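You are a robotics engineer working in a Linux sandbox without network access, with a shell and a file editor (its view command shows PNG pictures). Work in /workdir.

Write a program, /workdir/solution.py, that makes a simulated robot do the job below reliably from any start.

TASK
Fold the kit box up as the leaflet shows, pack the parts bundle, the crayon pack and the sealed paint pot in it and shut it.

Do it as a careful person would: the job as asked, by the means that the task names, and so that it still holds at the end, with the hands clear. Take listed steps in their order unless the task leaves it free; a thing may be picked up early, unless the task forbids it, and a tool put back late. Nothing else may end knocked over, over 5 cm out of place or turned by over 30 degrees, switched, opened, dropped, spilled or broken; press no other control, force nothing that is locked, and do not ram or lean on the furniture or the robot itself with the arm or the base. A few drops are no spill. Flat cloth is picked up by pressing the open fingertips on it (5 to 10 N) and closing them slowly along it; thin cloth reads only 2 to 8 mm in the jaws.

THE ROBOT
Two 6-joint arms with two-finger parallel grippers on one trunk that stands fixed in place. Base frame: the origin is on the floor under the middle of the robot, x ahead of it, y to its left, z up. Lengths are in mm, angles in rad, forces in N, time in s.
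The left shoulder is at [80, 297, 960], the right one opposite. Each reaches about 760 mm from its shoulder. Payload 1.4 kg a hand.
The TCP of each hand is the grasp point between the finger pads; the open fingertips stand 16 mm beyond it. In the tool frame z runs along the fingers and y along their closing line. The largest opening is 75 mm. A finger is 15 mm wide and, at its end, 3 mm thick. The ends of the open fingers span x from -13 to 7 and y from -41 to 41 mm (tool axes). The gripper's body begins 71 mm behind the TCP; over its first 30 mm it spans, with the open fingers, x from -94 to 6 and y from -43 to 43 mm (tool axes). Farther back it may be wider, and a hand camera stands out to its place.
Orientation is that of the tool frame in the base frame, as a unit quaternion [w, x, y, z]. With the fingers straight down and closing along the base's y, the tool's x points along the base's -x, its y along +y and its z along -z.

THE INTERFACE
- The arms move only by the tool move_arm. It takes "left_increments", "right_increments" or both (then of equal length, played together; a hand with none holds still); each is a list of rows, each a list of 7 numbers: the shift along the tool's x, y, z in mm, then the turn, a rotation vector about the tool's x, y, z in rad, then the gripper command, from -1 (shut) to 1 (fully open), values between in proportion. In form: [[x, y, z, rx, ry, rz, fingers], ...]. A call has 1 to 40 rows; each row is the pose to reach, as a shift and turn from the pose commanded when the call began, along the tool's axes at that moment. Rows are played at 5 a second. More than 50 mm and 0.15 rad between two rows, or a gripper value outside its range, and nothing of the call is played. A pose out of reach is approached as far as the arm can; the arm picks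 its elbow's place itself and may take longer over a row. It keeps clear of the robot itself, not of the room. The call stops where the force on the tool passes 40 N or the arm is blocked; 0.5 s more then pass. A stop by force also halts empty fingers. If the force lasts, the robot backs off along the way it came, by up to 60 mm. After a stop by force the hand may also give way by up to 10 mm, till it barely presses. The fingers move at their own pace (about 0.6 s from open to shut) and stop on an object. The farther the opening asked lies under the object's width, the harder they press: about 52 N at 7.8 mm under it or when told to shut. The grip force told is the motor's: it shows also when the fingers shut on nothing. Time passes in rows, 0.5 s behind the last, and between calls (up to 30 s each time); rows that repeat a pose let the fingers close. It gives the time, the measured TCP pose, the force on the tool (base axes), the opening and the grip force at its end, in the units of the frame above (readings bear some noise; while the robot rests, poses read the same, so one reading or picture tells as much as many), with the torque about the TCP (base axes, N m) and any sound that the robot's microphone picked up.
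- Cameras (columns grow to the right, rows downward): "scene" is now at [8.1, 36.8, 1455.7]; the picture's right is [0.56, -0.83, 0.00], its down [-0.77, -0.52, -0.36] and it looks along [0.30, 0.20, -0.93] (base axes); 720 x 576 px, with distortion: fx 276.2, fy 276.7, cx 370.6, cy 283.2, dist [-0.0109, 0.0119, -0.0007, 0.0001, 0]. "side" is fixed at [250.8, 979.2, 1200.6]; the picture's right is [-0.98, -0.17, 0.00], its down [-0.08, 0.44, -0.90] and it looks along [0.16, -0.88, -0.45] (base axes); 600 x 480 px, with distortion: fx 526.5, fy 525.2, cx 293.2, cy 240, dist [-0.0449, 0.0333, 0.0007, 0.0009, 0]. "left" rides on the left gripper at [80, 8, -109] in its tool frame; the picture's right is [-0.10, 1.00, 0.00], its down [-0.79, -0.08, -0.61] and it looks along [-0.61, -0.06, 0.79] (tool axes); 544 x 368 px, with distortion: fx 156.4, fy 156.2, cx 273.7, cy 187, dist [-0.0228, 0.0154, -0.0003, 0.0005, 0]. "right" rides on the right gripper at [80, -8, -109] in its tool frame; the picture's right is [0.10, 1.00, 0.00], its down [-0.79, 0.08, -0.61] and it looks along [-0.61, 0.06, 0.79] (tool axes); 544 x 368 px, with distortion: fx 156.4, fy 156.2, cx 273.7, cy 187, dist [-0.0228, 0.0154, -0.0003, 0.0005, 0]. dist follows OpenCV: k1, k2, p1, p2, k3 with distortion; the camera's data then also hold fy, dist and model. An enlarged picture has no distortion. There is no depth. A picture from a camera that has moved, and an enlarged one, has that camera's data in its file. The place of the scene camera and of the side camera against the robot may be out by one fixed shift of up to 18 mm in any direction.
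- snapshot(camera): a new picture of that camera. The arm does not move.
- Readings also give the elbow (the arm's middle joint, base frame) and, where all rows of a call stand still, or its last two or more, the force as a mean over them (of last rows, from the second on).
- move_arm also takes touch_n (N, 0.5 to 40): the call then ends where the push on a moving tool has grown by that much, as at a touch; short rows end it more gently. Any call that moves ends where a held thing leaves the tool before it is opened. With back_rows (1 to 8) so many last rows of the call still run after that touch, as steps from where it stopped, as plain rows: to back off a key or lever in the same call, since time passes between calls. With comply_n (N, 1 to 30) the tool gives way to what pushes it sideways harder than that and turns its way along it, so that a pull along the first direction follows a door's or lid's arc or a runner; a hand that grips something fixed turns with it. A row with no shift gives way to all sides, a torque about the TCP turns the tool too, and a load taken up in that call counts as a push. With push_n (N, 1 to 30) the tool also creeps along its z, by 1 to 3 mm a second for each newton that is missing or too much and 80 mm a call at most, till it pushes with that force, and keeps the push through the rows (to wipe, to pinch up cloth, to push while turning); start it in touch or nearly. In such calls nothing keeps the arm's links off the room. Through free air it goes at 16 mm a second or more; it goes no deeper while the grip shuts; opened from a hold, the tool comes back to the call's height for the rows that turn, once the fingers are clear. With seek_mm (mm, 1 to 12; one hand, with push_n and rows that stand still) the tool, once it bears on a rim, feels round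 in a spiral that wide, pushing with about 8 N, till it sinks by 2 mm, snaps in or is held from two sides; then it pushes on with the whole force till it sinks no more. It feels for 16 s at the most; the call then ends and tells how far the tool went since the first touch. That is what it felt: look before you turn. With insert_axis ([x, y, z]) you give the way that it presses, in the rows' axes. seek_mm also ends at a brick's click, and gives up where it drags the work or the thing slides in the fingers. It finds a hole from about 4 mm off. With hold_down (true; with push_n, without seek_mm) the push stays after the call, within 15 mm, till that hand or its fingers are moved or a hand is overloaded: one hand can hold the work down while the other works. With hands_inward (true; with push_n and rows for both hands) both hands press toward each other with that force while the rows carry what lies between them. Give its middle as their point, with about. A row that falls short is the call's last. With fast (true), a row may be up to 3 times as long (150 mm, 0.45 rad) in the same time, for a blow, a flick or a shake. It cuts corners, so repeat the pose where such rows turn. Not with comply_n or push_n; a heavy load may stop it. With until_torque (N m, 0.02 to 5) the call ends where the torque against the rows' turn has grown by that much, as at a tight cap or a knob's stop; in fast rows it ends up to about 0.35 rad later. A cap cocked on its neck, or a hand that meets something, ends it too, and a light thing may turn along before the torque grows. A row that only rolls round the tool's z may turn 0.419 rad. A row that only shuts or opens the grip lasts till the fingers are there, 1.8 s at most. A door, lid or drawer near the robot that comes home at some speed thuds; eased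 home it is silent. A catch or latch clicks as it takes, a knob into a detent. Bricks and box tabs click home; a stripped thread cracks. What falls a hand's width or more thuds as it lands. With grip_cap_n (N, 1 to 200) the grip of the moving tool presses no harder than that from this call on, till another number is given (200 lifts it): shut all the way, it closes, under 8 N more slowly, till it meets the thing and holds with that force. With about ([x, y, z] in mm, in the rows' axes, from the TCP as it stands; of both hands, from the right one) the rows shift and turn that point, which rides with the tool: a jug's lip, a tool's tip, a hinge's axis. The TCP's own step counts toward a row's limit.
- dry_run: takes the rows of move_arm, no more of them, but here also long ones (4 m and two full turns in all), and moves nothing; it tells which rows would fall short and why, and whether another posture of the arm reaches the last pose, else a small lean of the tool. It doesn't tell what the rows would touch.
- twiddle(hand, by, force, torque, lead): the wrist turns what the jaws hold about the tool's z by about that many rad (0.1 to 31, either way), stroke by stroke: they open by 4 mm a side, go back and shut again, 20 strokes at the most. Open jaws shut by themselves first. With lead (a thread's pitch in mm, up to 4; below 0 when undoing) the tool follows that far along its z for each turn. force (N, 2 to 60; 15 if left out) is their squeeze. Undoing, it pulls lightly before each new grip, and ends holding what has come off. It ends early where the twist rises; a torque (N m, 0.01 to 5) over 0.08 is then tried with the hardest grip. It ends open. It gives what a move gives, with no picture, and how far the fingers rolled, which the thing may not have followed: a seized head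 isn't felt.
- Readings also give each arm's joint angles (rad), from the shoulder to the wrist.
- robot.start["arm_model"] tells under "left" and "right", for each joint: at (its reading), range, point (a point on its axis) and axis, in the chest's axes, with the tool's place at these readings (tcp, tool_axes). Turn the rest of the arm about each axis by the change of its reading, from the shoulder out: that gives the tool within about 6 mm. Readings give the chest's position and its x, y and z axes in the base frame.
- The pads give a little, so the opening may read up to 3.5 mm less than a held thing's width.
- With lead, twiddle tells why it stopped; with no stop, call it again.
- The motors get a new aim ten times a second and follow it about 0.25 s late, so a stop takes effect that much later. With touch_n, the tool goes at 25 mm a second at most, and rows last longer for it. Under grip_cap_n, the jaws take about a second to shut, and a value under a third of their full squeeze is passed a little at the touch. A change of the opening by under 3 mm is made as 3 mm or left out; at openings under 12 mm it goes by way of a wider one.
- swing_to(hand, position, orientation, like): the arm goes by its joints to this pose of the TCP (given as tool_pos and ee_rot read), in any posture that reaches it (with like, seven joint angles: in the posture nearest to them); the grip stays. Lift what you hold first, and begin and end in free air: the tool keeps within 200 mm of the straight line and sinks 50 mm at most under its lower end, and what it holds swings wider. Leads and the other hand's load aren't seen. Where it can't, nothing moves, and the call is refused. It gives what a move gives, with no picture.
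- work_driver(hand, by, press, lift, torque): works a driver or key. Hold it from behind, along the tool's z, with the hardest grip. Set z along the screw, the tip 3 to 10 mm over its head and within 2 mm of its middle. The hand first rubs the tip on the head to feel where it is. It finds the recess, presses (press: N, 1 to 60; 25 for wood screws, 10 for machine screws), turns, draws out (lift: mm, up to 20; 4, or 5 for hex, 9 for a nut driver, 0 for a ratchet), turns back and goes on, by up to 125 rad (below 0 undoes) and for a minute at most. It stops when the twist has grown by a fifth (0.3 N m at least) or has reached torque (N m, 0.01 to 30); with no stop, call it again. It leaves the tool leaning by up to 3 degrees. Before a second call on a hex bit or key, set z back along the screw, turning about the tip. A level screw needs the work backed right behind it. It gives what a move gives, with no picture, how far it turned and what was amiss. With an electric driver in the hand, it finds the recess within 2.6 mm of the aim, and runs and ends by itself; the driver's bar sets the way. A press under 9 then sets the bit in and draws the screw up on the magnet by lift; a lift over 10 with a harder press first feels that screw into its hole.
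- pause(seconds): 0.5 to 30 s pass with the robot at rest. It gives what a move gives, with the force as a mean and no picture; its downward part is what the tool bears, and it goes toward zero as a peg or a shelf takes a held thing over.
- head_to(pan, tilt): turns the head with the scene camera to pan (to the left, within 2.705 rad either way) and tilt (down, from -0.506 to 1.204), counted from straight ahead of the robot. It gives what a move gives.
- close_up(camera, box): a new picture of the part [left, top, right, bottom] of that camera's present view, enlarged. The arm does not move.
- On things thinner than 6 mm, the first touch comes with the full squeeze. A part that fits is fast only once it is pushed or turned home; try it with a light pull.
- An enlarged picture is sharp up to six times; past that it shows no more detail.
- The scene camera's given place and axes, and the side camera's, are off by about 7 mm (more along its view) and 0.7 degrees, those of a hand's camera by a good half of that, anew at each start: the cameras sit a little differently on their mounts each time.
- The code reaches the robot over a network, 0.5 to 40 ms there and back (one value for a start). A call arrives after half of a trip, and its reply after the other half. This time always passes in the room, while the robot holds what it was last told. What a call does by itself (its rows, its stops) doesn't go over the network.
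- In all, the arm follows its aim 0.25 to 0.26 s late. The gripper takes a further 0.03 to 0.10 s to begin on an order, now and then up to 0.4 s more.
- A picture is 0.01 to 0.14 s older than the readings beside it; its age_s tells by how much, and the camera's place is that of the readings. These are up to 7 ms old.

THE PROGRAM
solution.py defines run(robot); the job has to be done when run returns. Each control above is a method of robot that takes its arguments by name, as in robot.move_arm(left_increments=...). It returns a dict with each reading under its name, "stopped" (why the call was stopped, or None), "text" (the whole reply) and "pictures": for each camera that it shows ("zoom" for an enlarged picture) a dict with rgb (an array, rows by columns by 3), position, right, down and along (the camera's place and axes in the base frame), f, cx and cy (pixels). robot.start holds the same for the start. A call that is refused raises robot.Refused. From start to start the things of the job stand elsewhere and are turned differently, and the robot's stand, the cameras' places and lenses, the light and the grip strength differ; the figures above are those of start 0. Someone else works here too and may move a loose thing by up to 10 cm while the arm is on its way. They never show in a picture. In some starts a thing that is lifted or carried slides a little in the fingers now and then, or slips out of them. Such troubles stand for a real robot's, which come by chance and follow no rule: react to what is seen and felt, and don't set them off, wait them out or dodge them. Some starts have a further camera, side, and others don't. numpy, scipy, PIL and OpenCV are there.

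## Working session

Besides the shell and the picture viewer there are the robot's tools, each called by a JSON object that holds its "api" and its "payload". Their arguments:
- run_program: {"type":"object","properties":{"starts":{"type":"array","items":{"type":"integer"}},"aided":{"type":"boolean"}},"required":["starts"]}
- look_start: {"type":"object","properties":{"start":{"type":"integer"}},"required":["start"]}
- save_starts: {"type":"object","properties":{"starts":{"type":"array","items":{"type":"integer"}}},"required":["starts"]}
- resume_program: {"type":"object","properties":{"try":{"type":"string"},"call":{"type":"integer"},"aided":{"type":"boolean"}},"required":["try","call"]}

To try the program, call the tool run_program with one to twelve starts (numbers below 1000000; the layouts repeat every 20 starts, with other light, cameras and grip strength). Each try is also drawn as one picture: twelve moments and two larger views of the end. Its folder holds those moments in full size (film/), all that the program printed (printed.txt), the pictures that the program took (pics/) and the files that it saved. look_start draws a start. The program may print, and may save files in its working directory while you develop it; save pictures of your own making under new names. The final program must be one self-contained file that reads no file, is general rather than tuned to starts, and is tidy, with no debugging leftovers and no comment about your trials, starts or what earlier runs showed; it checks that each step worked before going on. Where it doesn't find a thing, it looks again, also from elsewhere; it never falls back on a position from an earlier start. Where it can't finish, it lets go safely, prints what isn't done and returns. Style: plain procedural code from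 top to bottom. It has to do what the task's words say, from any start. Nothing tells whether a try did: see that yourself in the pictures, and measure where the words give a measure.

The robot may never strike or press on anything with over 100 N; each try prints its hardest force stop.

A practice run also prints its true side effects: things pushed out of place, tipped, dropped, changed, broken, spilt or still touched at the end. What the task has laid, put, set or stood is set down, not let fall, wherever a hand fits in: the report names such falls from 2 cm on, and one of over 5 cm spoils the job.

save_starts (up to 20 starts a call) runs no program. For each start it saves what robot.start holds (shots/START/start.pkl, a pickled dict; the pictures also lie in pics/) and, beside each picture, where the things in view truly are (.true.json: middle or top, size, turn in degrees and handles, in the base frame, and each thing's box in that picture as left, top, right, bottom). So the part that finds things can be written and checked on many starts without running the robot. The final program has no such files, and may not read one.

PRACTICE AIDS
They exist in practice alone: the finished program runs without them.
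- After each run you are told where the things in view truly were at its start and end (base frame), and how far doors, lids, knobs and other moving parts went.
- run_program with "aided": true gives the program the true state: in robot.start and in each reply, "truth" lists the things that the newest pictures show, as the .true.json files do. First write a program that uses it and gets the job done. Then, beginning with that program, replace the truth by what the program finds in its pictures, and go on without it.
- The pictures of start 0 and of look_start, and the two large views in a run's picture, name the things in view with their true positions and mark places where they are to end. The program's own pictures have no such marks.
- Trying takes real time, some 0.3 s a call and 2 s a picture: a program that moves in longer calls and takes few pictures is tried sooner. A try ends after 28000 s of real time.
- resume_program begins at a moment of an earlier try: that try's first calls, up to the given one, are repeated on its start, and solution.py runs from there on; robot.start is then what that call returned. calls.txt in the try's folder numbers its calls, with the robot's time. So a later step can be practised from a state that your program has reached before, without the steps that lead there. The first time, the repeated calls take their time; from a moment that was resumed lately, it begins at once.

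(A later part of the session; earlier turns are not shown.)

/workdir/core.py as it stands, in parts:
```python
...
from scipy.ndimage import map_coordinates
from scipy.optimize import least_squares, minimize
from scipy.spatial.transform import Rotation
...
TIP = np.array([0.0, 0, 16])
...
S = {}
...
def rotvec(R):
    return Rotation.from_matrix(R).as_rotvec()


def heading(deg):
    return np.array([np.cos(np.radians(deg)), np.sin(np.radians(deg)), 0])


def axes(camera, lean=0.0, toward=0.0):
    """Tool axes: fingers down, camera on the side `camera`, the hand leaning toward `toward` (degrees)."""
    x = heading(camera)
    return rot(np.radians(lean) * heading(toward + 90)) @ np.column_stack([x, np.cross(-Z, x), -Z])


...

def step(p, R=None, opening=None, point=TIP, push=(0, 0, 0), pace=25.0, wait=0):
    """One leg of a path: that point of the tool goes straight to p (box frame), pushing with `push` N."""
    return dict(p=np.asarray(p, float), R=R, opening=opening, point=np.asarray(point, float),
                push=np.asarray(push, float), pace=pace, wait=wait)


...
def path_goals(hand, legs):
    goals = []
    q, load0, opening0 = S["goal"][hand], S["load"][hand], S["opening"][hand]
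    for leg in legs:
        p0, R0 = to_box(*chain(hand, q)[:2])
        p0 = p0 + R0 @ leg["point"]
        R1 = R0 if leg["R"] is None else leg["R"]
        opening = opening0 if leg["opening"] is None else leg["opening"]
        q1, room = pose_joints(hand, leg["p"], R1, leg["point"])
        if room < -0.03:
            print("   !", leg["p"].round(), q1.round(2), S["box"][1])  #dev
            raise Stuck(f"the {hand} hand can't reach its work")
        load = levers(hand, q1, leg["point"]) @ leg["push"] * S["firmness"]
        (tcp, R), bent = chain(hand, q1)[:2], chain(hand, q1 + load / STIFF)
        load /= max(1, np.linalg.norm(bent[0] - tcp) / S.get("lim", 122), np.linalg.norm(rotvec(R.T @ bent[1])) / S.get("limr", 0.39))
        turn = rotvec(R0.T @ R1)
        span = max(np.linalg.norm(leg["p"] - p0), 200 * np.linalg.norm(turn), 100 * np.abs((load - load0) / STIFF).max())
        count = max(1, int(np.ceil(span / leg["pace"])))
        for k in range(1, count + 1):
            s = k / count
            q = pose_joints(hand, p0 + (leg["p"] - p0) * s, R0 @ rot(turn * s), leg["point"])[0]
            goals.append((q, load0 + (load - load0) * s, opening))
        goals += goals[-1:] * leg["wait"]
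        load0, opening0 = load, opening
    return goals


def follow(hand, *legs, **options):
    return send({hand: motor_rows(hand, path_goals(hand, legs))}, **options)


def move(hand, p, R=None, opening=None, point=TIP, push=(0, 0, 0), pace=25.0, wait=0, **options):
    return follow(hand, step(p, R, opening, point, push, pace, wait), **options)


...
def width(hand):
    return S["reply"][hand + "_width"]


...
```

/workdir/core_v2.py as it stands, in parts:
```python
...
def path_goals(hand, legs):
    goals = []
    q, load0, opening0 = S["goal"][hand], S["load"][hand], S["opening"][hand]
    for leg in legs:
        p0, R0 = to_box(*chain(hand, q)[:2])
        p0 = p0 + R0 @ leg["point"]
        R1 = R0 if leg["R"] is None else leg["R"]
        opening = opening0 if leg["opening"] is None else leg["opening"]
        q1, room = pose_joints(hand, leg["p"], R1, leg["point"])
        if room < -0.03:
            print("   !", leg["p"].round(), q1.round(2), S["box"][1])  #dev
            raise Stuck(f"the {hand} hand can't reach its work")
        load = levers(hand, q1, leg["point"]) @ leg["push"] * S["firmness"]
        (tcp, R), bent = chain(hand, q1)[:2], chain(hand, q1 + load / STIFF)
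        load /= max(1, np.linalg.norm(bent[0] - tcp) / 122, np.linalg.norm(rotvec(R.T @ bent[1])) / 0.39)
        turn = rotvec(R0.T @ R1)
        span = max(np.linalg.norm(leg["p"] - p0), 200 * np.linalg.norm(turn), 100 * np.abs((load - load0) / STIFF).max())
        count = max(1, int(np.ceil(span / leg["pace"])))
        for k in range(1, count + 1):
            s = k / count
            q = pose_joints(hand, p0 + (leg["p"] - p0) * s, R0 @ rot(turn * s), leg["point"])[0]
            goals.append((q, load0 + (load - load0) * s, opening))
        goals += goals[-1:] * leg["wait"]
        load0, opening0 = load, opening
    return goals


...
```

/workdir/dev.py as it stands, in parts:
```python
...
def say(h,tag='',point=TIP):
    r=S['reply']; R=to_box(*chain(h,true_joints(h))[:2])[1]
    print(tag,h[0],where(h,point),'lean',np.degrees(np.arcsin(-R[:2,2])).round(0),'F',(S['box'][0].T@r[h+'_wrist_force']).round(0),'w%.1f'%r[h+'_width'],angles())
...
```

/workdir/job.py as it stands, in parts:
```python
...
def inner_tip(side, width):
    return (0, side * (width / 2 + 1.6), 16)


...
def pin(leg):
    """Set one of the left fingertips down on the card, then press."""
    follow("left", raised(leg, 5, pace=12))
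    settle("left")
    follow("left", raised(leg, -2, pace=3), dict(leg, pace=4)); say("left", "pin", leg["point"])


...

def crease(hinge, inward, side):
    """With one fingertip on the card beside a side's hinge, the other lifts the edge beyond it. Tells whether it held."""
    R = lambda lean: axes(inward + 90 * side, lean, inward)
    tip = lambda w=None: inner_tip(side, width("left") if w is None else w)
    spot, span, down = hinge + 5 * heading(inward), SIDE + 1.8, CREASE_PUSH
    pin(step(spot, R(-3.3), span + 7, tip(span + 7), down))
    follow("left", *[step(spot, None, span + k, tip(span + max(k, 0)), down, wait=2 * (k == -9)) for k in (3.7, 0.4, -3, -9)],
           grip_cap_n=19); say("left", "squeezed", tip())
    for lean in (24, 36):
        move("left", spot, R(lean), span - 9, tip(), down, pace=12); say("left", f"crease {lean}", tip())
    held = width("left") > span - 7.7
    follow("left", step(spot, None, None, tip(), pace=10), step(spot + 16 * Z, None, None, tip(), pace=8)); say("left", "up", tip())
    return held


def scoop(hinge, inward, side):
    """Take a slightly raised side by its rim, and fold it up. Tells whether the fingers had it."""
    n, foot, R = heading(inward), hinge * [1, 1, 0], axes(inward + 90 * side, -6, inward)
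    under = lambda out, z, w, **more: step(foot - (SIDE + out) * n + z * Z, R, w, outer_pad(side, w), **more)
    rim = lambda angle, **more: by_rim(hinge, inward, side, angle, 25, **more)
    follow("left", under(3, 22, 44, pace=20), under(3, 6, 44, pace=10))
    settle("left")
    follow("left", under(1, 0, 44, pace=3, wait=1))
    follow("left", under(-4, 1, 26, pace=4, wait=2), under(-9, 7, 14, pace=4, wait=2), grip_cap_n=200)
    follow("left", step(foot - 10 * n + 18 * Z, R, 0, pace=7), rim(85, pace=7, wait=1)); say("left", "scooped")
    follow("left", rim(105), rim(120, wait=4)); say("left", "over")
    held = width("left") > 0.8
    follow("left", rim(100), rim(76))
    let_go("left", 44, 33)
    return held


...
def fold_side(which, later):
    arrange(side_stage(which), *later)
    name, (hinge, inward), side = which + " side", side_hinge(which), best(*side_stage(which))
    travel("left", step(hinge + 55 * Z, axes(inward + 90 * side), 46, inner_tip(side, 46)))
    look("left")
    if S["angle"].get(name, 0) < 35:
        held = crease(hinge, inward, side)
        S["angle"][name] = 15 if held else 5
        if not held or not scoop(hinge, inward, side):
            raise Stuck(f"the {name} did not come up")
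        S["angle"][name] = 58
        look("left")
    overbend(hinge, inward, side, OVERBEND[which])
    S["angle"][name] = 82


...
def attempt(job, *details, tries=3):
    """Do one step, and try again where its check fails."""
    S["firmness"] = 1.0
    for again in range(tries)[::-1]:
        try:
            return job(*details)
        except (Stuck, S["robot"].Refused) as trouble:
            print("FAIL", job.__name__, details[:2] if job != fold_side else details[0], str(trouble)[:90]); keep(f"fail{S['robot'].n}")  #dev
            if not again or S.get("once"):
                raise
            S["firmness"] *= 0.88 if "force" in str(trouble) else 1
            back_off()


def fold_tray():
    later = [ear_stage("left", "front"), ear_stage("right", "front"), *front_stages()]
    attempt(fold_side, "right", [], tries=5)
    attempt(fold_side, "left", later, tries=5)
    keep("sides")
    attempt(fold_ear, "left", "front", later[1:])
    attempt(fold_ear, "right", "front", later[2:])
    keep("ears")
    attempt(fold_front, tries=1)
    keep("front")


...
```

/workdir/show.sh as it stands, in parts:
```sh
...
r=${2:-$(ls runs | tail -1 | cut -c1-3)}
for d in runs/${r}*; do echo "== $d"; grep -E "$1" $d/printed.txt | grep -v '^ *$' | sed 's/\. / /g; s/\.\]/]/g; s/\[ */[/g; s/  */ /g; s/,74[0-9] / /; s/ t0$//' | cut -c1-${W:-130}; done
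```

```bash
cd /workdir; python3 - <<'EOF'
import re
s=open('core.py').read()
s=s.replace('''def step(p, R=None, opening=None, point=TIP, push=(0, 0, 0), pace=25.0, wait=0):
    """One leg of a path: that point of the tool goes straight to p (box frame), pushing with `push` N."""
    return dict(p=np.asarray(p, float), R=R, opening=opening, point=np.asarray(point, float),
                push=np.asarray(push, float), pace=pace, wait=wait)''','''def step(p, R=None, opening=None, point=TIP, push=(0, 0, 0), pace=25.0, wait=0, firm=1.0):
    """One leg of a path: that point of the tool goes straight to p (box frame), pushing with `push` N, or with as much
    as the soft joints can give, times `firm`."""
    return dict(p=np.asarray(p, float), R=R, opening=opening, point=np.asarray(point, float),
                push=np.asarray(push, float), pace=pace, wait=wait, firm=firm)''')
s=s.replace('''@ leg["push"] * S["firmness"]''','''@ leg["push"]''')
s=s.replace('''/ S.get("lim", 122), np.linalg.norm(rotvec(R.T @ bent[1])) / S.get("limr", 0.39))''','''/ 122, np.linalg.norm(rotvec(R.T @ bent[1])) / 0.39)
        load *= leg["firm"] * S["firmness"]''')
s=s.replace("from scipy.optimize import least_squares, minimize","from scipy.optimize import least_squares")
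open('core.py','w').write(s)
s=open('job.py').read()
a=s.index('def crease(hinge'); b=s.index('def scoop(')
s=s[:a]+'''def crease(hinge, inward, side, hard=False):
    """With one fingertip on the card beside a side's hinge, the other lifts the edge beyond it. Tells whether it held.
    A hard crease is slow and short, and only leaves the edge a little off the table."""
    inside, push, firm, grip, leans = (8, 27.5, 1.2, 21, ((8, 12), (14, 0.6))) if hard else (5, 25, 1, 19, ((24, 12), (36, 12)))
    spot, span = hinge + inside * heading(inward), SIDE + inside - 3.2
    R = lambda lean: axes(inward + 90 * side, lean, inward)
    tip = lambda w=None: inner_tip(side, width("left") if w is None else w)
    press = lambda lean, opening, w=None, **more: step(spot, R(lean), opening, tip(w), -push * Z, firm=firm, **more)
    flat = -np.degrees(2.3 / span)
    pin(press(flat, span + 7, span + 7))
    follow("left", *[press(flat, span + k, span + max(k, 0)) for k in (3.7, 0.4, -3)], press(flat, 30, span, wait=2),
           grip_cap_n=grip); say("left", "squeezed", tip())
    for lean, pace in leans:
        follow("left", press(lean, 30, pace=pace)); say("left", f"crease {lean}", tip())
    held = width("left") > 31.3
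    follow("left", step(spot, None, None, tip(), pace=10), step(spot + 16 * Z, None, None, tip(), pace=8)); say("left", "up", tip())
    return held


'''+s[b:]
s=s.replace('''        held = crease(hinge, inward, side)
''','''        if S["failures"] in (2, 4, 5, 6):
            crease(hinge, inward, side, hard=True)
            move("left", hinge + 18 * Z, axes(inward + 90 * side), 50, inner_tip(side, 50), wait=2)
        held = crease(hinge, inward, side)
''')
s=s.replace('''    for again in range(tries)[::-1]:
        try:''','''    for S["failures"] in range(tries):
        try:''').replace('''if not again or S.get("once"):''','''if S["failures"] == tries - 1 or S.get("once"):''')
s=s.replace('''0.88 if "force" in str(trouble) else 1''','''0.9 if re.search("force|blocked", str(trouble)) else 1''')
s=s.replace('[], tries=5)','[], tries=8)').replace('later, tries=5)','later, tries=8)')
s=s.replace("flat = -np.degrees(2.3 / span)","flat = -np.degrees(2.25 / span)")
open('job.py','w').write(s)
EOF
grep -n "minimize" *.py | head -3; for s in 24 27; do sed -n '/KEEP sides/,$p' runs/102_start$s/printed.txt | grep -v '^ *$' | sed 's/\. / /g; s/\.\]/]/g; s/\[ */[/g; s/  */ /g; s/,74[0-9] / /; s/ t0$//' | cut -c1-140; done
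```

```text
core_v1.py:6:from scipy.optimize import least_squares, minimize
core_v2.py:6:from scipy.optimize import least_squares, minimize
pack_v1.py:56:                x = minimize(cost, x, method="Nelder-Mead",
KEEP sides call 123 t 222.7 LS=84 RS=81 LFE=-9 LBE=-10 box 398,166 53
 place [388 165 53] 0.21 -> [380 160 52] [27 94 55 94]
 look127 l [46] [1 -3] 0.0 err [-7 4] 
pin l [-39.3 -93.1 3.6] lean [5 1] F [0 -8 16] w74.9 
swept l [-44.6 -92.9 3.7] lean [6 -1] F [-0 5 13] w42.3 LS=79 LFE=130 box 397,162 53
off l [-54.7 -100.2 55.9] lean [4 3] F [0 -3 -3] w31.8 LS=77 LFE=75 box 396,162 53
 look136 l [56, 49] [-6 -1] 0.0 err [-8 3] LFE=76/75
 place [389 157 53] 0.18 -> [380 160 52] [27 94 55 94]
 look141 l [63] [2 -4] -0.3 err [-7 -1] 
pin l [39.2 -91.1 3 ] lean [-5 0] F [-4 6 13] w74.5 
swept l [46.8 -92.8 3.4] lean [-6 -2] F [3 -5 12] w42.3 RS=79 RFE=137 box 399,165 53
off l [54.4 -99.9 57.5] lean [-5 3] F [-1 2 -3] w31.8 RFE=79
 look150 l [46, 42] [3 -1] -0.3 err [-8 -1] RFE=61/79
KEEP ears call 150 t 274.4 LS=77 RS=78 LFE=75 RFE=79 LBE=-10 box 399,165 53
 place [395 158 52] 0.39 -> [395 158 52] [39 99 40 97]
 look154 l [24] [-3 2] 0.6 err [-11 1] 
pinch l [96.5 54.7 8.5] lean [16 22] F [-0 -1 2] w2.1 RS=73 box 400,166 53
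tipped l [96.8 72.3 42.9] lean [16 51] F [2 -2 1] w2.1 BW=15 LID=13 box 384,180,803 54 t31
beside r [-26.2 -127.8 104.2] lean [-40 -8] F [11 -4 -1] w0.0 box 383,180,804 54 t31
lower r [-18.8 -121.6 118.6] lean [-42 -8] F [4 -6 -0] w0.0 RS=84 FW=6 WT=3 IW=2 RBE=-4 BW=12 LID=11 box 388,183,806 47 t26
lower r [-17.4 -123.1 106 ] lean [-43 -7] F [-3 -4 4] w0.0 RS=88 FW=13 WT=8 IW=6 BW=9 LID=8 box 389,181,797 46 t22
lower r [-16.3 -112.2 88.2] lean [-43 -5] F [-3 -3 2] w0.0 RS=82 FW=43 WT=10 IW=8 RBE=-3 BW=5 LID=4 RW=2 box 396,175,772 49 t12
lower r [-17.7 -92.4 67.1] lean [-42 -4] F [1 -1 3] w0.0 RS=78 LFE=86 RFE=86 FW=76 BW=1 LID=1 box 404,167,753 51 t5
upright l [98.6 50.8 8.3] lean [-2 23] F [6 -1 6] w2.1 RS=92 RFE=89 WT=6 IW=5 box 403,167 51 t1
KEEP raised call 166 t 299.6 LS=77 RS=92 LFE=86 RFE=89 FW=78 WT=6 IW=5 LBE=-10 box 403,167 51
guide [-4 -6 -2] [-1 -1 0] r [-21.5 -76.5 71.2] lean [-41 -1] F [2 -2 -3] w39.9 LFE=90 FW=90
guide [-3 -6 -2] [-1 -1 0] r [-22.5 -76.9 70.6] lean [-40 -1] F [1 -1 -2] w39.9 
guide [3 -4 2] [-1 -2 0] r [-27.6 -68.7 65.1] lean [-40 -1] F [1 -4 1] w39.5 LFE=92 WT=11 IW=9 box 401,166 51
guide [3 -3 2] [-1 -2 0] r [-27.5 -69.2 64.9] lean [-40 -1] F [5 -4 0] w39.5 
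guide [4 4 3] [0 -2 0] r [-29.5 -68.9 60.6] lean [-39 1] F [3 -4 6] w39.5 
guide [4 4 3] [1 -1 0] r [-29.4 -68.8 60.5] lean [-39 1] F [-3 -4 4] w39.5 
guide [3 3 2] [1 -1 -0] r [-28.4 -67.9 61 ] lean [-39 1] F [-0 -4 5] w39.5 
guide [4 8 4] [2 0 0] r [-28.6 -68.3 55.5] lean [-39 2] F [-0 -5 8] w39.5 WT=14 box 401,166 51
guide [4 8 5] [1 1 1] r [-28.5 -67.8 53.6] lean [-39 1] F [-7 -5 9] w39.5 
guide [3 7 4] [1 2 2] r [-28.1 -66.8 54.6] lean [-39 1] F [-3 -6 8] w39.5 
guide [3 -3 5] [1 2 3] r [-27.9 -58.2 50.3] lean [-39 -1] F [-5 -7 8] w39.5 LFE=96 WT=36 IW=11
guide [3 -3 5] [1 1 3] r [-27.9 -58.2 50.3] lean [-39 -1] F [-3 -6 7] w39.5 WT=38
guide [2 -3 4] [0 1 4] r [-27.3 -57.7 50.6] lean [-40 -1] F [4 -6 5] w39.5 WT=40
guide [4 -8 4] [0 0 4] r [-29.4 -57.2 43.5] lean [-39 -1] F [-1 -3 10] w39.9 LFE=101 WT=54
guide [4 -7 4] [1 -1 5] r [-29.4 -57.9 42.7] lean [-39 -1] F [-1 -1 10] w39.9 WT=56
guide [5 -7 5] [1 -1 5] r [-29.7 -58 42.3] lean [-39 -1] F [-3 -1 10] w39.9 
guide [6 -5 -0] [3 -2 4] r [-30.8 -60 39.3] lean [-39 -1] F [-3 1 16] w40.2 LS=79 WT=59 IW=14
guide [5 -4 1] [4 -2 3] r [-30.2 -61 38.3] lean [-39 -1] F [-3 1 16] w40.2 WT=61 IW=16
guide [5 -4 3] [5 -3 2] r [-30 -61 36.4] lean [-39 -1] F [-4 2 16] w40.2 LS=82 LFE=102 WT=65 IW=19
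guide [4 1 -1] [2 0 -2] r [-29.1 -56.5 35.2] lean [-39 -1] F [3 -4 14] w37.1 LS=84 WT=70 IW=21
guide [4 -0 -1] [3 0 -3] r [-29.3 -56 34.7] lean [-39 -1] F [-5 -1 14] w37.1 
guide [4 3 -7] [7 1 -7] r [-29.4 -58.3 33.3] lean [-39 -0] F [-8 0 17] w33.9 WT=72
guide [4 3 -6] [9 1 -9] r [-29.2 -58.2 32 ] lean [-39 0] F [-11 -1 20] w33.9 IW=23
guide [-18 -3 -4] [4 1 -5] r [-7.3 -53.8 18.4] lean [-44 -0] F [-9 1 17] w28.7 LS=87 LFE=92 IW=57 box 407,168 54
guide [-17 -2 -0] [-2 0 -0] r [-7.6 -55 14.4] lean [-44 0] F [2 -1 9] w28.3 IW=65
guide [-7 1 -3] [-3 0 1] r [-18.2 -59.9 7.2] lean [-42 1] F [2 -1 5] w22.0 LFE=90 WT=70 IW=86 box 405,164 53
guide [-6 1 -3] [-4 0 2] r [-18.9 -59.8 6.8] lean [-41 1] F [3 -1 4] w22.4 
KEEP rolled call 193 t 324.0 LS=87 RS=92 LFE=90 RFE=90 FW=89 WT=70 IW=87 LBE=-10 box 405,164 53
 ! stopped in row 4 (right hand): the held thing left the tool; the commanded []
 ! stopped in row 3 (right hand): the held thing left the tool; the commanded []
squeezed r [-18.1 -83 9 ] lean [-41 0] F [-2 0 5] w8.4 IW=111
wall r [-17.2 -79 11 ] lean [-41 -0] F [-0 0 -0] w8.4 BW=-1 box 403,165 53 t1
on top r [-21.7 -78.1 44.8] lean [-41 0] F [-1 1 4] w0.0 LS=84 RS=90 LFE=80 RFE=85 FW=42 WT=43 IW=72 box 396,162 52
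press 9 r [-25.3 -76.3 38.1] lean [-40 -0] F [-0 1 7] w0.0 WT=46 IW=76
 ! stopped in row 4 (right hand): the arm was blocked; the commanded pose is n []
FAIL fold_front () stopped in row 4 (right hand): the arm was blocked; the commanded pose is now the measured
KEEP fail210 call 210 t 345.1 LS=84 RS=90 LFE=80 RFE=85 FW=43 WT=43 IW=70 LBE=-10 box 397,161 52
Not done: folding the box, packing the goods, shutting the box (stopped in row 4 (right hand): the arm was blocked; the commanded pose is no
KEEP sides call 135 t 244.4 LS=85 RS=82 LFE=-11 LBE=-11 box 394,120 51
 place [389 125 51] 0.04 -> [370 140 52] [27 69 26 86]
 look139 l [39] [-2 2] 0.1 err [-2 9] 
pinch l [-95.2 1.7 18.9] lean [0 -0] F [-0 3 1] w2.2 LS=90 box 394,121 51
carried l [-94.9 -0.7 20 ] lean [0 0] F [-1 -5 -2] w2.2 box 380,134 51
off l [-93.8 -0.2 66 ] lean [0 0] F [-1 -1 -3] w34.2 LS=85
 look146 l [38] [-0 -4] -0.4 err [-2 8] 
pin l [-39.7 -93 1.7] lean [5 1] F [0 -7 14] w74.2 
swept l [-46.3 -94.5 2.8] lean [6 -1] F [1 -7 12] w42.5 LS=80 LFE=130 box 379,131 51
off l [-54.4 -99.8 57.7] lean [5 3] F [-0 4 -2] w32.0 LS=78 LFE=75 box 377,131 51
 look155 l [45, 33] [-5 2] 0.1 err [-3 9] LFE=70/75
 place [368 134 52] 0.27 -> [368 134 52] [27 74 32 92]
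 look160 l [62] [3 -1] -0.3 err [-0 8] 
pin l [37.6 -88.8 0.5] lean [-5 -0] F [-0 -3 14] w74.9 
swept l [45.2 -90.8 1.9] lean [-6 -2] F [3 -8 12] w42.8 RS=77 RFE=144 box 382,133 51
off l [55.3 -98.6 60.2] lean [-4 3] F [0 3 -4] w32.4 RFE=84 box 382,135 51
 look169 l [58, 55] [4 -1] -0.2 err [-3 9] RFE=73/84
KEEP ears call 169 t 304.4 LS=78 RS=76 LFE=75 RFE=84 LBE=-11 box 382,135 51
 place [374 138 51] 0.60 -> [374 138 51] [60 74 27 86]
 look173 l [7] [-1 3] 0.5 err [-4 12] 
pinch l [94 56.7 7.9] lean [17 21] F [-1 2 1] w2.2 RS=72
tipped l [98.6 71.3 43.7] lean [16 51] F [3 -2 -3] w2.2 BW=15 LID=14 box 371,149,806 51 t32
beside r [-23.5 -125.4 107.3] lean [-34 -8] F [5 -3 -1] w0.0 box 370,149,806 51 t32
lower r [-18.1 -119.5 118.5] lean [-36 -8] F [4 -4 -0] w0.0 RS=83 FW=7 WT=4 IW=3 RBE=-4 BW=12 LID=11 box 374,152,810 45 t27
lower r [-16.7 -121.5 104.4] lean [-37 -8] F [-0 -4 3] w0.0 RS=87 FW=14 WT=9 IW=8 BW=10 LID=8 box 375,150,799 44 t22
lower r [-17.6 -108.3 86.4] lean [-36 -7] F [-5 -2 2] w0.0 RS=81 FW=48 RBE=-2 BW=5 LID=4 box 382,141,774 46 t12
lower r [-18.3 -91.3 66.1] lean [-36 -5] F [-1 -2 3] w0.0 RS=78 LFE=86 RFE=86 FW=77 BW=1 LID=1 box 388,135,756 48 t6
upright l [98 48.8 9 ] lean [-2 23] F [4 -1 6] w2.2 RS=92 RFE=89 WT=6 IW=5 box 388,136 49 t2
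KEEP raised call 185 t 329.3 LS=78 RS=92 LFE=86 RFE=89 FW=78 WT=6 IW=5 LBE=-11 box 388,136 49
guide [-3 -5 1] [-1 -1 1] r [-22.5 -77.1 68 ] lean [-34 -1] F [0 -3 -3] w40.0 LFE=90 FW=90 box 388,136 48 t2
guide [-1 -5 0] [-1 -1 1] r [-24.3 -77.1 69 ] lean [-34 -1] F [2 -2 -3] w40.0 box 387,136 48 t2
guide [1 -2 2] [-1 -2 2] r [-26.1 -70.1 65.1] lean [-34 -1] F [9 -6 3] w39.6 LFE=92 RFE=93 WT=10 IW=7 box 386,136 48 t1
guide [4 5 4] [-1 -1 2] r [-29.1 -70.3 59.4] lean [-33 1] F [5 -6 4] w39.6 
guide [4 5 4] [-1 -0 2] r [-29.3 -70 58.8] lean [-33 1] F [2 -6 4] w39.6 RFE=95 box 385,136 48 t1
guide [4 5 4] [-1 0 3] r [-29 -69.9 59 ] lean [-33 1] F [1 -6 4] w39.6 RFE=98
guide [5 9 5] [-1 1 3] r [-29.5 -68.7 54.6] lean [-33 1] F [-9 -6 6] w39.6 LFE=95 RFE=105 FW=92 box 384,137 48
guide [4 7 4] [-0 2 4] r [-29.4 -67.4 54.6] lean [-33 1] F [-4 -7 5] w39.2 RFE=110
guide [4 7 4] [-0 3 4] r [-29 -66.9 54.9] lean [-33 1] F [-6 -7 5] w39.2 LFE=97 RFE=112
guide [4 4 0] [1 3 4] r [-28.7 -64.6 54.7] lean [-34 0] F [-0 -10 9] w39.2 RFE=117 WT=16 IW=9 box 383,137 48
guide [4 3 1] [2 4 3] r [-29 -63.5 53.9] lean [-33 0] F [-5 -8 7] w39.2 LFE=99 WT=19
guide [4 -0 3] [2 4 3] r [-29 -61 52.3] lean [-33 -0] F [-4 -8 7] w39.2 WT=27
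guide [5 -9 2] [2 3 3] r [-29.6 -55.5 45.1] lean [-33 -2] F [-6 -4 12] w39.6 LFE=102 RFE=114 WT=55 IW=11
guide [4 -8 2] [3 2 3] r [-29.5 -56.7 44.8] lean [-33 -2] F [-1 -3 11] w39.6 RFE=108 WT=57
guide [5 -8 3] [3 1 3] r [-29.6 -57.4 44 ] lean [-33 -2] F [-4 -3 12] w39.6 RFE=106
guide [5 -7 -2] [5 0 1] r [-30.4 -58.1 41.4] lean [-33 -2] F [-6 -1 18] w40.0 LS=80 RFE=102 WT=61 IW=14
guide [5 -6 -2] [6 -0 -1] r [-29.7 -58.7 40.6] lean [-33 -1] F [-8 -1 20] w40.0 RFE=100 WT=64 IW=16
guide [5 -6 1] [7 -1 -1] r [-30 -58.7 37.9] lean [-33 -1] F [-8 -1 20] w40.0 LS=84 WT=70 IW=21
guide [4 1 -6] [2 0 -3] r [-28.9 -57.4 40.1] lean [-33 -1] F [-0 -3 14] w36.7 FW=90
guide [4 2 -5] [5 1 -6] r [-28.8 -58.1 39.2] lean [-33 -0] F [-10 -2 17] w36.7 WT=72
guide [4 4 -11] [8 1 -9] r [-29.2 -59.3 37.1] lean [-33 0] F [-10 -2 22] w33.5 LFE=101 box 384,137 48
guide [-4 5 -11] [9 2 -9] r [-20.8 -60.4 37.5] lean [-35 1] F [-7 -2 24] w33.5 LS=85 WT=74 box 388,141 50
guide [-17 -0 -22] [9 2 -9] r [-8.1 -56.9 36 ] lean [-38 -0] F [-13 -1 23] w27.4 LS=87 IW=31 box 389,141 50
guide [-27 -7 -7] [4 1 -5] r [2.5 -50.5 21.5] lean [-40 -1] F [-2 -1 11] w28.1 LFE=92 RFE=90 IW=60
guide [-28 -4 -16] [0 0 -4] r [2.9 -54.8 19.5] lean [-40 -0] F [2 -1 8] w23.4 IW=72
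guide [-25 -1 -13] [-3 0 -3] r [-0 -57.7 16.9] lean [-40 0] F [6 -1 7] w23.4 
KEEP rolled call 211 t 351.9 LS=87 RS=92 LFE=92 RFE=90 FW=89 WT=74 IW=73 LBE=-11 box 389,141 50
 ! stopped in row 5 (right hand): the held thing left the tool; the commanded []
 ! stopped in row 3 (right hand): the held thing left the tool; the commanded []
squeezed r [-1.5 -78.3 17.7] lean [-39 -0] F [-2 -1 4] w8.6 LFE=90 WT=69 IW=111 box 388,139 50
wall r [-1 -79 19] lean [-39 -1] F [1 0 0] w8.6 BW=-1 box 386,140 51 t1
on top r [-21.9 -77.3 43.7] lean [-35 -0] F [0 -0 3] w0.0 LS=85 RS=89 LFE=79 RFE=85 FW=39 WT=47 IW=76 LID=-0 box 379,138 49 t1
press 9 r [-23.6 -76.9 41.1] lean [-34 -0] F [1 1 8] w0.0 
press 16 r [-25.8 -74.2 39.4] lean [-34 -1] F [4 0 14] w0.0 
 ! stopped in row 3 (right hand): the arm was blocked; the commanded pose is n []
FAIL fold_front () stopped in row 3 (right hand): the arm was blocked; the commanded pose is now the measured
KEEP fail229 call 229 t 373.4 LS=85 RS=89 LFE=80 RFE=85 FW=43 WT=46 IW=71 LBE=-11 box 379,137 49
Not done: folding the box, packing the goods, shutting the box (stopped in row 3 (right hand): the arm was blocked; the commanded pose is no
```

```bash
cd /workdir; grep -l "KEEP front" runs/*/printed.txt | tail -12; grep -l "KEEP rolled" runs/*/printed.txt | tail -20
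```

```text
runs/037_start18/printed.txt
runs/040_start18/printed.txt
runs/041_start18/printed.txt
runs/042_start18/printed.txt
runs/096_start2/printed.txt
runs/093_start7/printed.txt
runs/094_start2/printed.txt
runs/095_start2/printed.txt
runs/096_start2/printed.txt
runs/102_start24/printed.txt
runs/102_start27/printed.txt
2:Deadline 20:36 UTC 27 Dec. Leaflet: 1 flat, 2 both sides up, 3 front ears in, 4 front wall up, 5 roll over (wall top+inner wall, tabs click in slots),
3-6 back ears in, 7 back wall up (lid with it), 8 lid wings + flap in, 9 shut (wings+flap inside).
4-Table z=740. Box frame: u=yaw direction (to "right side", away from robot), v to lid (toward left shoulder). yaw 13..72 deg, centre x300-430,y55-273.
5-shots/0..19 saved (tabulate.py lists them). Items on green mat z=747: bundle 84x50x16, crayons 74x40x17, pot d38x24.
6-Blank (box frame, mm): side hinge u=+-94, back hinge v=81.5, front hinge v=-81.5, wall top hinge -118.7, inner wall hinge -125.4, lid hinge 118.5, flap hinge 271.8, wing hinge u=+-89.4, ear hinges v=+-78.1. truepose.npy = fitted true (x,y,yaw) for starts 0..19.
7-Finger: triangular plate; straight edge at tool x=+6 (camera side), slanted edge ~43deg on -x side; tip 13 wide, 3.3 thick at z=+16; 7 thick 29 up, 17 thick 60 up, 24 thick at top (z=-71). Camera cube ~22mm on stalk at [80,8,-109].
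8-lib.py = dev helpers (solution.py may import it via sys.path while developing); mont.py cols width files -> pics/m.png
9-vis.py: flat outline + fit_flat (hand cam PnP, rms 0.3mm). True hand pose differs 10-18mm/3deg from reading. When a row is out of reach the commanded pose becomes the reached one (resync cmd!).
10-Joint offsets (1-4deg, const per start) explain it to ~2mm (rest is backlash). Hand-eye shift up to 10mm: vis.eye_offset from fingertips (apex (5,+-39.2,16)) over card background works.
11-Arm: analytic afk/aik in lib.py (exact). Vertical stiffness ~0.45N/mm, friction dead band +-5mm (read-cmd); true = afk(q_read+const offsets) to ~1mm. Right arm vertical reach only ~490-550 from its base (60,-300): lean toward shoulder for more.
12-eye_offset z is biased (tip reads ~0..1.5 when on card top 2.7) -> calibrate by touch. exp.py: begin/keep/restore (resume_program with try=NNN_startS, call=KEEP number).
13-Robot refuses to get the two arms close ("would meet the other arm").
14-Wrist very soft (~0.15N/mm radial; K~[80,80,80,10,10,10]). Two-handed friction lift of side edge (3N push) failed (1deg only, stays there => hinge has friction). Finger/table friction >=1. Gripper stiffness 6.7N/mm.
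--
```

```bash
cd /workdir; for s in 096_start2 094_start2; do echo == $s; sed -n '/KEEP ears/,/KEEP front/p' runs/$s/printed.txt | grep -v '^ *$' | sed 's/\. / /g; s/\.\]/]/g; s/\[ */[/g; s/  */ /g; s/,74[0-9] / /; s/ t0$//' | cut -c1-140; done | head -70;  grep -v '^ *$' runs/096_start2/printed.txt | sed 's/\. / /g; s/\.\]/]/g; s/\[ */[/g; s/  */ /g; s/,74[0-9] / /; s/ t0$//' | cut -c1-140 | head -50
```

```text
== 096_start2
== 094_start2
KEEP ears call 142 t 269.3 LS=79 RS=75 LFE=72 RFE=80 LBE=-12 box 364,147 53
 place [375 141 52] 0.60 -> [375 141 52] [60 93 116 172]
 look146 l [63] [1 2] 0.6 err [4 -10] 
pinch l [95.8 55.6 8.6] lean [17 22] F [-1 1 2] w2.1 RS=72 box 364,148 53
tipped l [97.7 69.8 43.5] lean [16 51] F [2 -2 -1] w2.1 BW=14 LID=13 box 350,158,807 53 t31
beside r [-24.1 -128.8 106 ] lean [-34 -8] F [-0 -1 0] w0.0 box 349,159,807 53 t31
lower r [-18.3 -122.7 117 ] lean [-36 -8] F [6 -5 -0] w0.0 RS=83 FW=8 WT=4 IW=3 RBE=-4 BW=12 LID=10 box 351,161,809 47 t26
lower r [-16.7 -122.5 104.2] lean [-36 -8] F [-1 -5 2] w0.0 RS=87 FW=17 WT=9 IW=8 BW=9 LID=8 box 353,159,798 46 t21
lower r [-16.2 -107 86.6] lean [-36 -7] F [3 -4 0] w0.0 LS=77 RS=80 LFE=77 FW=51 RBE=-2 BW=5 LID=4 box 361,152,772 49 t12
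lower r [-17 -92.3 65.8] lean [-36 -5] F [-2 -2 2] w0.0 RS=77 LFE=86 RFE=86 FW=78 BW=1 LID=1 box 367,146,755 50 t5
upright l [96.6 49.4 9.2] lean [-1 23] F [5 -0 5] w2.1 RS=92 RFE=89 WT=5 IW=5 box 367,148 51 t1
KEEP raised call 158 t 294.5 LS=77 RS=92 LFE=86 RFE=89 FW=78 WT=5 IW=5 LBE=-12 box 367,148 51
guide [-2 -5 1] [-1 -1 1] r [-22.8 -77.3 68.3] lean [-34 -1] F [-2 -2 -3] w39.8 LFE=91 FW=91 box 366,148 51 t1
guide [-2 -5 -1] [-1 -1 1] r [-23.5 -77.7 69.7] lean [-34 -1] F [4 -3 -2] w39.8 
guide [1 -2 -1] [-1 -1 0] r [-25.8 -70.2 67.9] lean [-34 -1] F [9 -7 -0] w39.7 RFE=91 WT=10 IW=8 box 364,147 50 t1
guide [1 2 -1] [-0 -1 -0] r [-25.7 -67.1 64.1] lean [-34 0] F [5 -5 7] w39.7 LFE=92 RFE=95 WT=14 IW=10 box 364,148 50
guide [1 9 0] [0 -0 -0] r [-26.5 -68.7 59 ] lean [-34 2] F [4 -5 8] w39.7 RFE=97
guide [2 8 2] [0 1 -0] r [-26.8 -68.5 56.7] lean [-34 2] F [-5 -4 10] w39.5 RFE=100
guide [2 7 2] [0 2 0] r [-26.6 -67 56.8] lean [-34 2] F [-5 -6 8] w39.5 LFE=96 RFE=108
guide [1 7 2] [0 2 1] r [-26.1 -66.9 57 ] lean [-34 2] F [-1 -7 7] w39.4 RFE=110 WT=16
guide [1 6 2] [0 3 1] r [-26.1 -66.5 57 ] lean [-34 2] F [-1 -8 7] w39.4 
guide [3 -10 8] [-1 2 3] r [-27.7 -54.2 44.4] lean [-33 -2] F [-1 -5 9] w39.5 LFE=103 RFE=112 WT=58 IW=12
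guide [2 -9 7] [-2 1 5] r [-27.3 -55.2 45.2] lean [-34 -2] F [4 -4 7] w39.7 LS=79
guide [2 -8 7] [-3 -0 7] r [-27.5 -55.6 45.3] lean [-33 -2] F [-1 -4 6] w39.7 
guide [3 -8 1] [-3 -1 7] r [-28.1 -56.7 43.7] lean [-33 -2] F [5 -2 10] w39.8 WT=59
guide [3 -7 2] [-2 -2 7] r [-28.4 -58.1 42.9] lean [-33 -1] F [3 -1 10] w39.8 RFE=109
guide [3 -6 2] [-2 -2 7] r [-28 -58.8 43 ] lean [-34 -1] F [3 -0 11] w40.0 RFE=107 WT=61
guide [5 -4 -1] [-1 -3 6] r [-29.7 -61 39.7] lean [-33 -1] F [-2 2 15] w40.2 LS=81 RFE=99 WT=64 IW=14
guide [4 -4 10] [-2 -3 8] r [-29.2 -61.1 28.9] lean [-33 -1] F [1 1 11] w40.2 LS=91 LFE=93 RFE=90 WT=99
guide [4 -3 9] [-3 -4 9] r [-29 -62.3 29.9] lean [-33 -1] F [2 2 9] w40.2 LFE=91
guide [4 6 8] [-4 -3 2] r [-29.4 -61.6 29.9] lean [-33 1] F [8 1 8] w37.4 IW=12 box 364,148 51
guide [4 4 7] [-5 -3 3] r [-28.6 -60.3 31.3] lean [-33 1] F [3 1 5] w37.3 
guide [3 6 -2] [-3 1 2] r [-27.8 -61.2 30.3] lean [-34 1] F [3 0 10] w34.2 box 364,147 51
guide [3 3 -2] [-2 1 0] r [-27.5 -58.3 30.3] lean [-34 1] F [-1 0 11] w34.2 
guide [2 -0 -12] [1 1 -5] r [-26.6 -56.8 29.6] lean [-34 0] F [-5 -1 14] w27.0 box 365,147 51
guide [-1 -4 4] [0 1 -3] r [-24.5 -52.7 14.2] lean [-34 -0] F [2 -1 10] w27.7 IW=40
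KEEP rolled call 182 t 315.7 LS=91 RS=92 LFE=90 RFE=90 FW=91 WT=99 IW=40 LBE=-12 box 365,147 51
squeezed r [-24.7 -76.8 13.2] lean [-34 -1] F [-3 -1 10] w15.8 LS=88 LFE=90 WT=84 IW=78
FAIL fold_front () the front wall did not roll over
KEEP fail183 call 183 t 319.5 LS=88 RS=92 LFE=90 RFE=90 FW=90 WT=84 IW=78 LBE=-12 box 365,147 51
END the front wall did not roll over
 place [375 141 52] 0.60 -> [375 141 52] [60 93 116 172]
 look146 l [65] [2 1] 0.9 err [4 -12] 
pinch l [96.9 54.8 9.6] lean [17 22] F [1 1 3] w2.1 RS=72 box 364,148 53
tipped l [98 69.3 43.6] lean [16 52] F [3 -2 -2] w2.1 BW=15 LID=14 box 351,158,806 54 t32
beside r [-23.6 -127.6 107 ] lean [-34 -8] F [11 -6 -1] w0.0 box 350,159,805 53 t32
lower r [-18.8 -121.5 116.3] lean [-36 -8] F [6 -5 1] w0.0 RS=84 FW=8 WT=4 IW=3 RBE=-4 BW=12 LID=10 box 352,161,808 48 t27
lower r [-18.8 -121.9 103.9] lean [-36 -8] F [-3 -3 2] w0.0 RS=87 FW=16 WT=9 IW=8 BW=9 LID=8 box 354,159,798 46 t22
lower r [-15.8 -107.5 87.2] lean [-36 -6] F [3 -4 2] w0.0 LS=77 RS=81 LFE=76 FW=49 RBE=-2 BW=6 LID=4 RW=2 box 361,152,773 49 t12
lower r [-17.8 -92.2 63.6] lean [-36 -5] F [-1 -2 3] w0.0 RS=77 LFE=86 RFE=86 FW=77 BW=2 LID=1 box 368,147,753 51 t5
upright l [96.3 48.3 10.3] lean [-1 23] F [6 -1 5] w2.1 RS=92 RFE=89 WT=6 IW=5 box 369,148 52 t1
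KEEP raised call 158 t 294.4 LS=77 RS=92 LFE=86 RFE=89 FW=79 WT=6 IW=5 LBE=-12 box 369,148 52
guide [-1 -4 3] [-1 -1 1] r [-24.1 -78 66.3] lean [-34 -1] F [0 -2 -3] w39.8 LFE=90 FW=90 box 368,148 51 t1
guide [1 -4 1] [-1 -1 1] r [-25.7 -79 68.5] lean [-34 -1] F [10 -4 -4] w39.8 
guide [3 -2 2] [-1 -1 1] r [-27.8 -70 65 ] lean [-34 -1] F [-1 -6 2] w39.7 LFE=92 RFE=92 WT=11 IW=8 box 366,147 51 t1
guide [2 -2 1] [-0 -1 1] r [-27.5 -70.4 65.9] lean [-34 -0] F [9 -5 -2] w39.7 
guide [3 4 0] [0 -1 1] r [-27.7 -68.9 62.9] lean [-34 1] F [5 -6 5] w39.7 RFE=96 WT=12 box 366,148 51
guide [3 3 0] [1 -0 0] r [-27.6 -68.3 62.8] lean [-34 1] F [-1 -5 5] w39.5 RFE=98
guide [3 3 1] [1 -0 0] r [-27.7 -67.8 62.1] lean [-34 1] F [2 -5 4] w39.5 LFE=94 RFE=101
guide [3 4 1] [2 0 -0] r [-27.6 -64.1 58.4] lean [-34 1] F [-1 -6 9] w39.7 RFE=105 WT=21 IW=12 box 366,148 51
guide [3 -3 6] [1 -0 1] r [-27.7 -56.7 53.2] lean [-33 0] F [0 -4 7] w39.7 LFE=98 RFE=108 WT=41
guide [2 -4 7] [0 -0 3] r [-27.3 -56.5 52.6] lean [-33 0] F [4 -4 7] w39.7 WT=44
guide [3 -6 5] [-0 -1 4] r [-27.5 -55.1 49.8] lean [-33 -1] F [-0 -4 7] w39.7 LFE=101 WT=50
guide [2 -6 4] [-1 -2 5] r [-26.9 -55.1 50.9] lean [-34 -1] F [2 -4 5] w39.7 
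guide [2 -6 4] [-1 -2 6] r [-27 -55.3 51 ] lean [-34 -1] F [-0 -2 6] w39.7 
guide [3 -6 1] [-1 -3 6] r [-28.4 -59.3 45.7] lean [-34 -1] F [-5 2 10] w40.0 RFE=93 WT=58
guide [3 -6 2] [-0 -4 6] r [-28.4 -59.5 45.1] lean [-34 -1] F [-6 1 11] w40.2 LS=79 IW=13
guide [3 -5 2] [-0 -4 6] r [-28 -60.3 45.3] lean [-34 -1] F [-1 2 10] w40.2 RFE=90
guide [4 -5 1] [1 -5 5] r [-28.9 -59.8 38.2] lean [-33 -1] F [-2 4 14] w40.3 IW=36
guide [3 -4 1] [1 -5 5] r [-28.2 -60.8 38 ] lean [-33 -1] F [-3 4 14] w40.3 LS=81
guide [4 -4 3] [1 -6 5] r [-28.5 -60.9 36.2] lean [-33 -1] F [-4 5 14] w40.3 WT=60 IW=38
guide [3 -2 -2] [1 -0 -1] r [-27.6 -54.2 35.6] lean [-34 -1] F [0 -3 12] w37.3 LS=84 RFE=93 WT=62 IW=40
guide [3 -1 -1] [2 -0 -2] r [-27.6 -54.8 35.3] lean [-34 -1] F [-3 -1 12] w37.3 
guide [3 2 7] [1 0 -0] r [-27.5 -57.3 19.1] lean [-33 0] F [-3 1 8] w34.6 LS=90 LFE=92 RFE=90 WT=98
guide [3 -0 9] [-0 -0 2] r [-28.5 -54.9 17 ] lean [-33 0] F [0 1 8] w34.4 
guide [3 -2 0] [0 -0 2] r [-27.7 -54.9 13.6] lean [-33 0] F [-1 -1 6] w27.5 LFE=90 IW=46 box 367,147 52
 ! stopped in row 2 (right hand): the held thing left the tool; the commanded []
guide [1 -1 -7] [2 -0 -1] r [-25.5 -58.4 10.7] lean [-34 0] F [-8 -0 8] w24.2 IW=52 box 368,147 52
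guide [-0 -1 -3] [3 -0 -2] r [-24.5 -58.2 7.4] lean [-34 1] F [-5 0 8] w24.2 IW=54
KEEP rolled call 186 t 319.8 LS=90 RS=92 LFE=90 RFE=90 FW=90 WT=98 IW=54 LBE=-12 box 368,147 52
squeezed r [-23.9 -80.5 8.2] lean [-34 -0] F [-3 1 7] w8.6 LS=88 WT=71 IW=109 box 368,148 52
wall r [-23.4 -79 9.2] lean [-34 -1] F [-1 -0 1] w8.5 RS=91 BW=-1 box 367,148 52 t1
on top r [-24 -77.3 40.3] lean [-34 0] F [2 -1 4] w0.0 WT=79 IW=100 box 367,149 52 t1
 SOUND ['heard: click, click']
press 9 r [-26 -77.1 37.8] lean [-34 -0] F [1 0 7] w0.0 WT=81 IW=98
press 16 r [-28.2 -76.8 35.6] lean [-33 -0] F [-0 -0 15] w0.0 box 366,149 52 t1
press 22 r [-28.4 -76.6 35.5] lean [-33 -0] F [0 0 17] w0.0 
off r [-28.2 -78.6 75.7] lean [-34 -0] F [6 0 -0] w33.9 
off l [100.7 73.2 71.8] lean [-2 23] F [-1 -0 -3] w40.2 box 366,149 52
KEEP front call 204 t 348.8 LS=88 RS=90 LFE=89 RFE=90 FW=89 WT=81 IW=97 LBE=-12 box 366,149 52
 place [377 143 53] 0.04 -> [370 160 44] [26 90 131 169]
```

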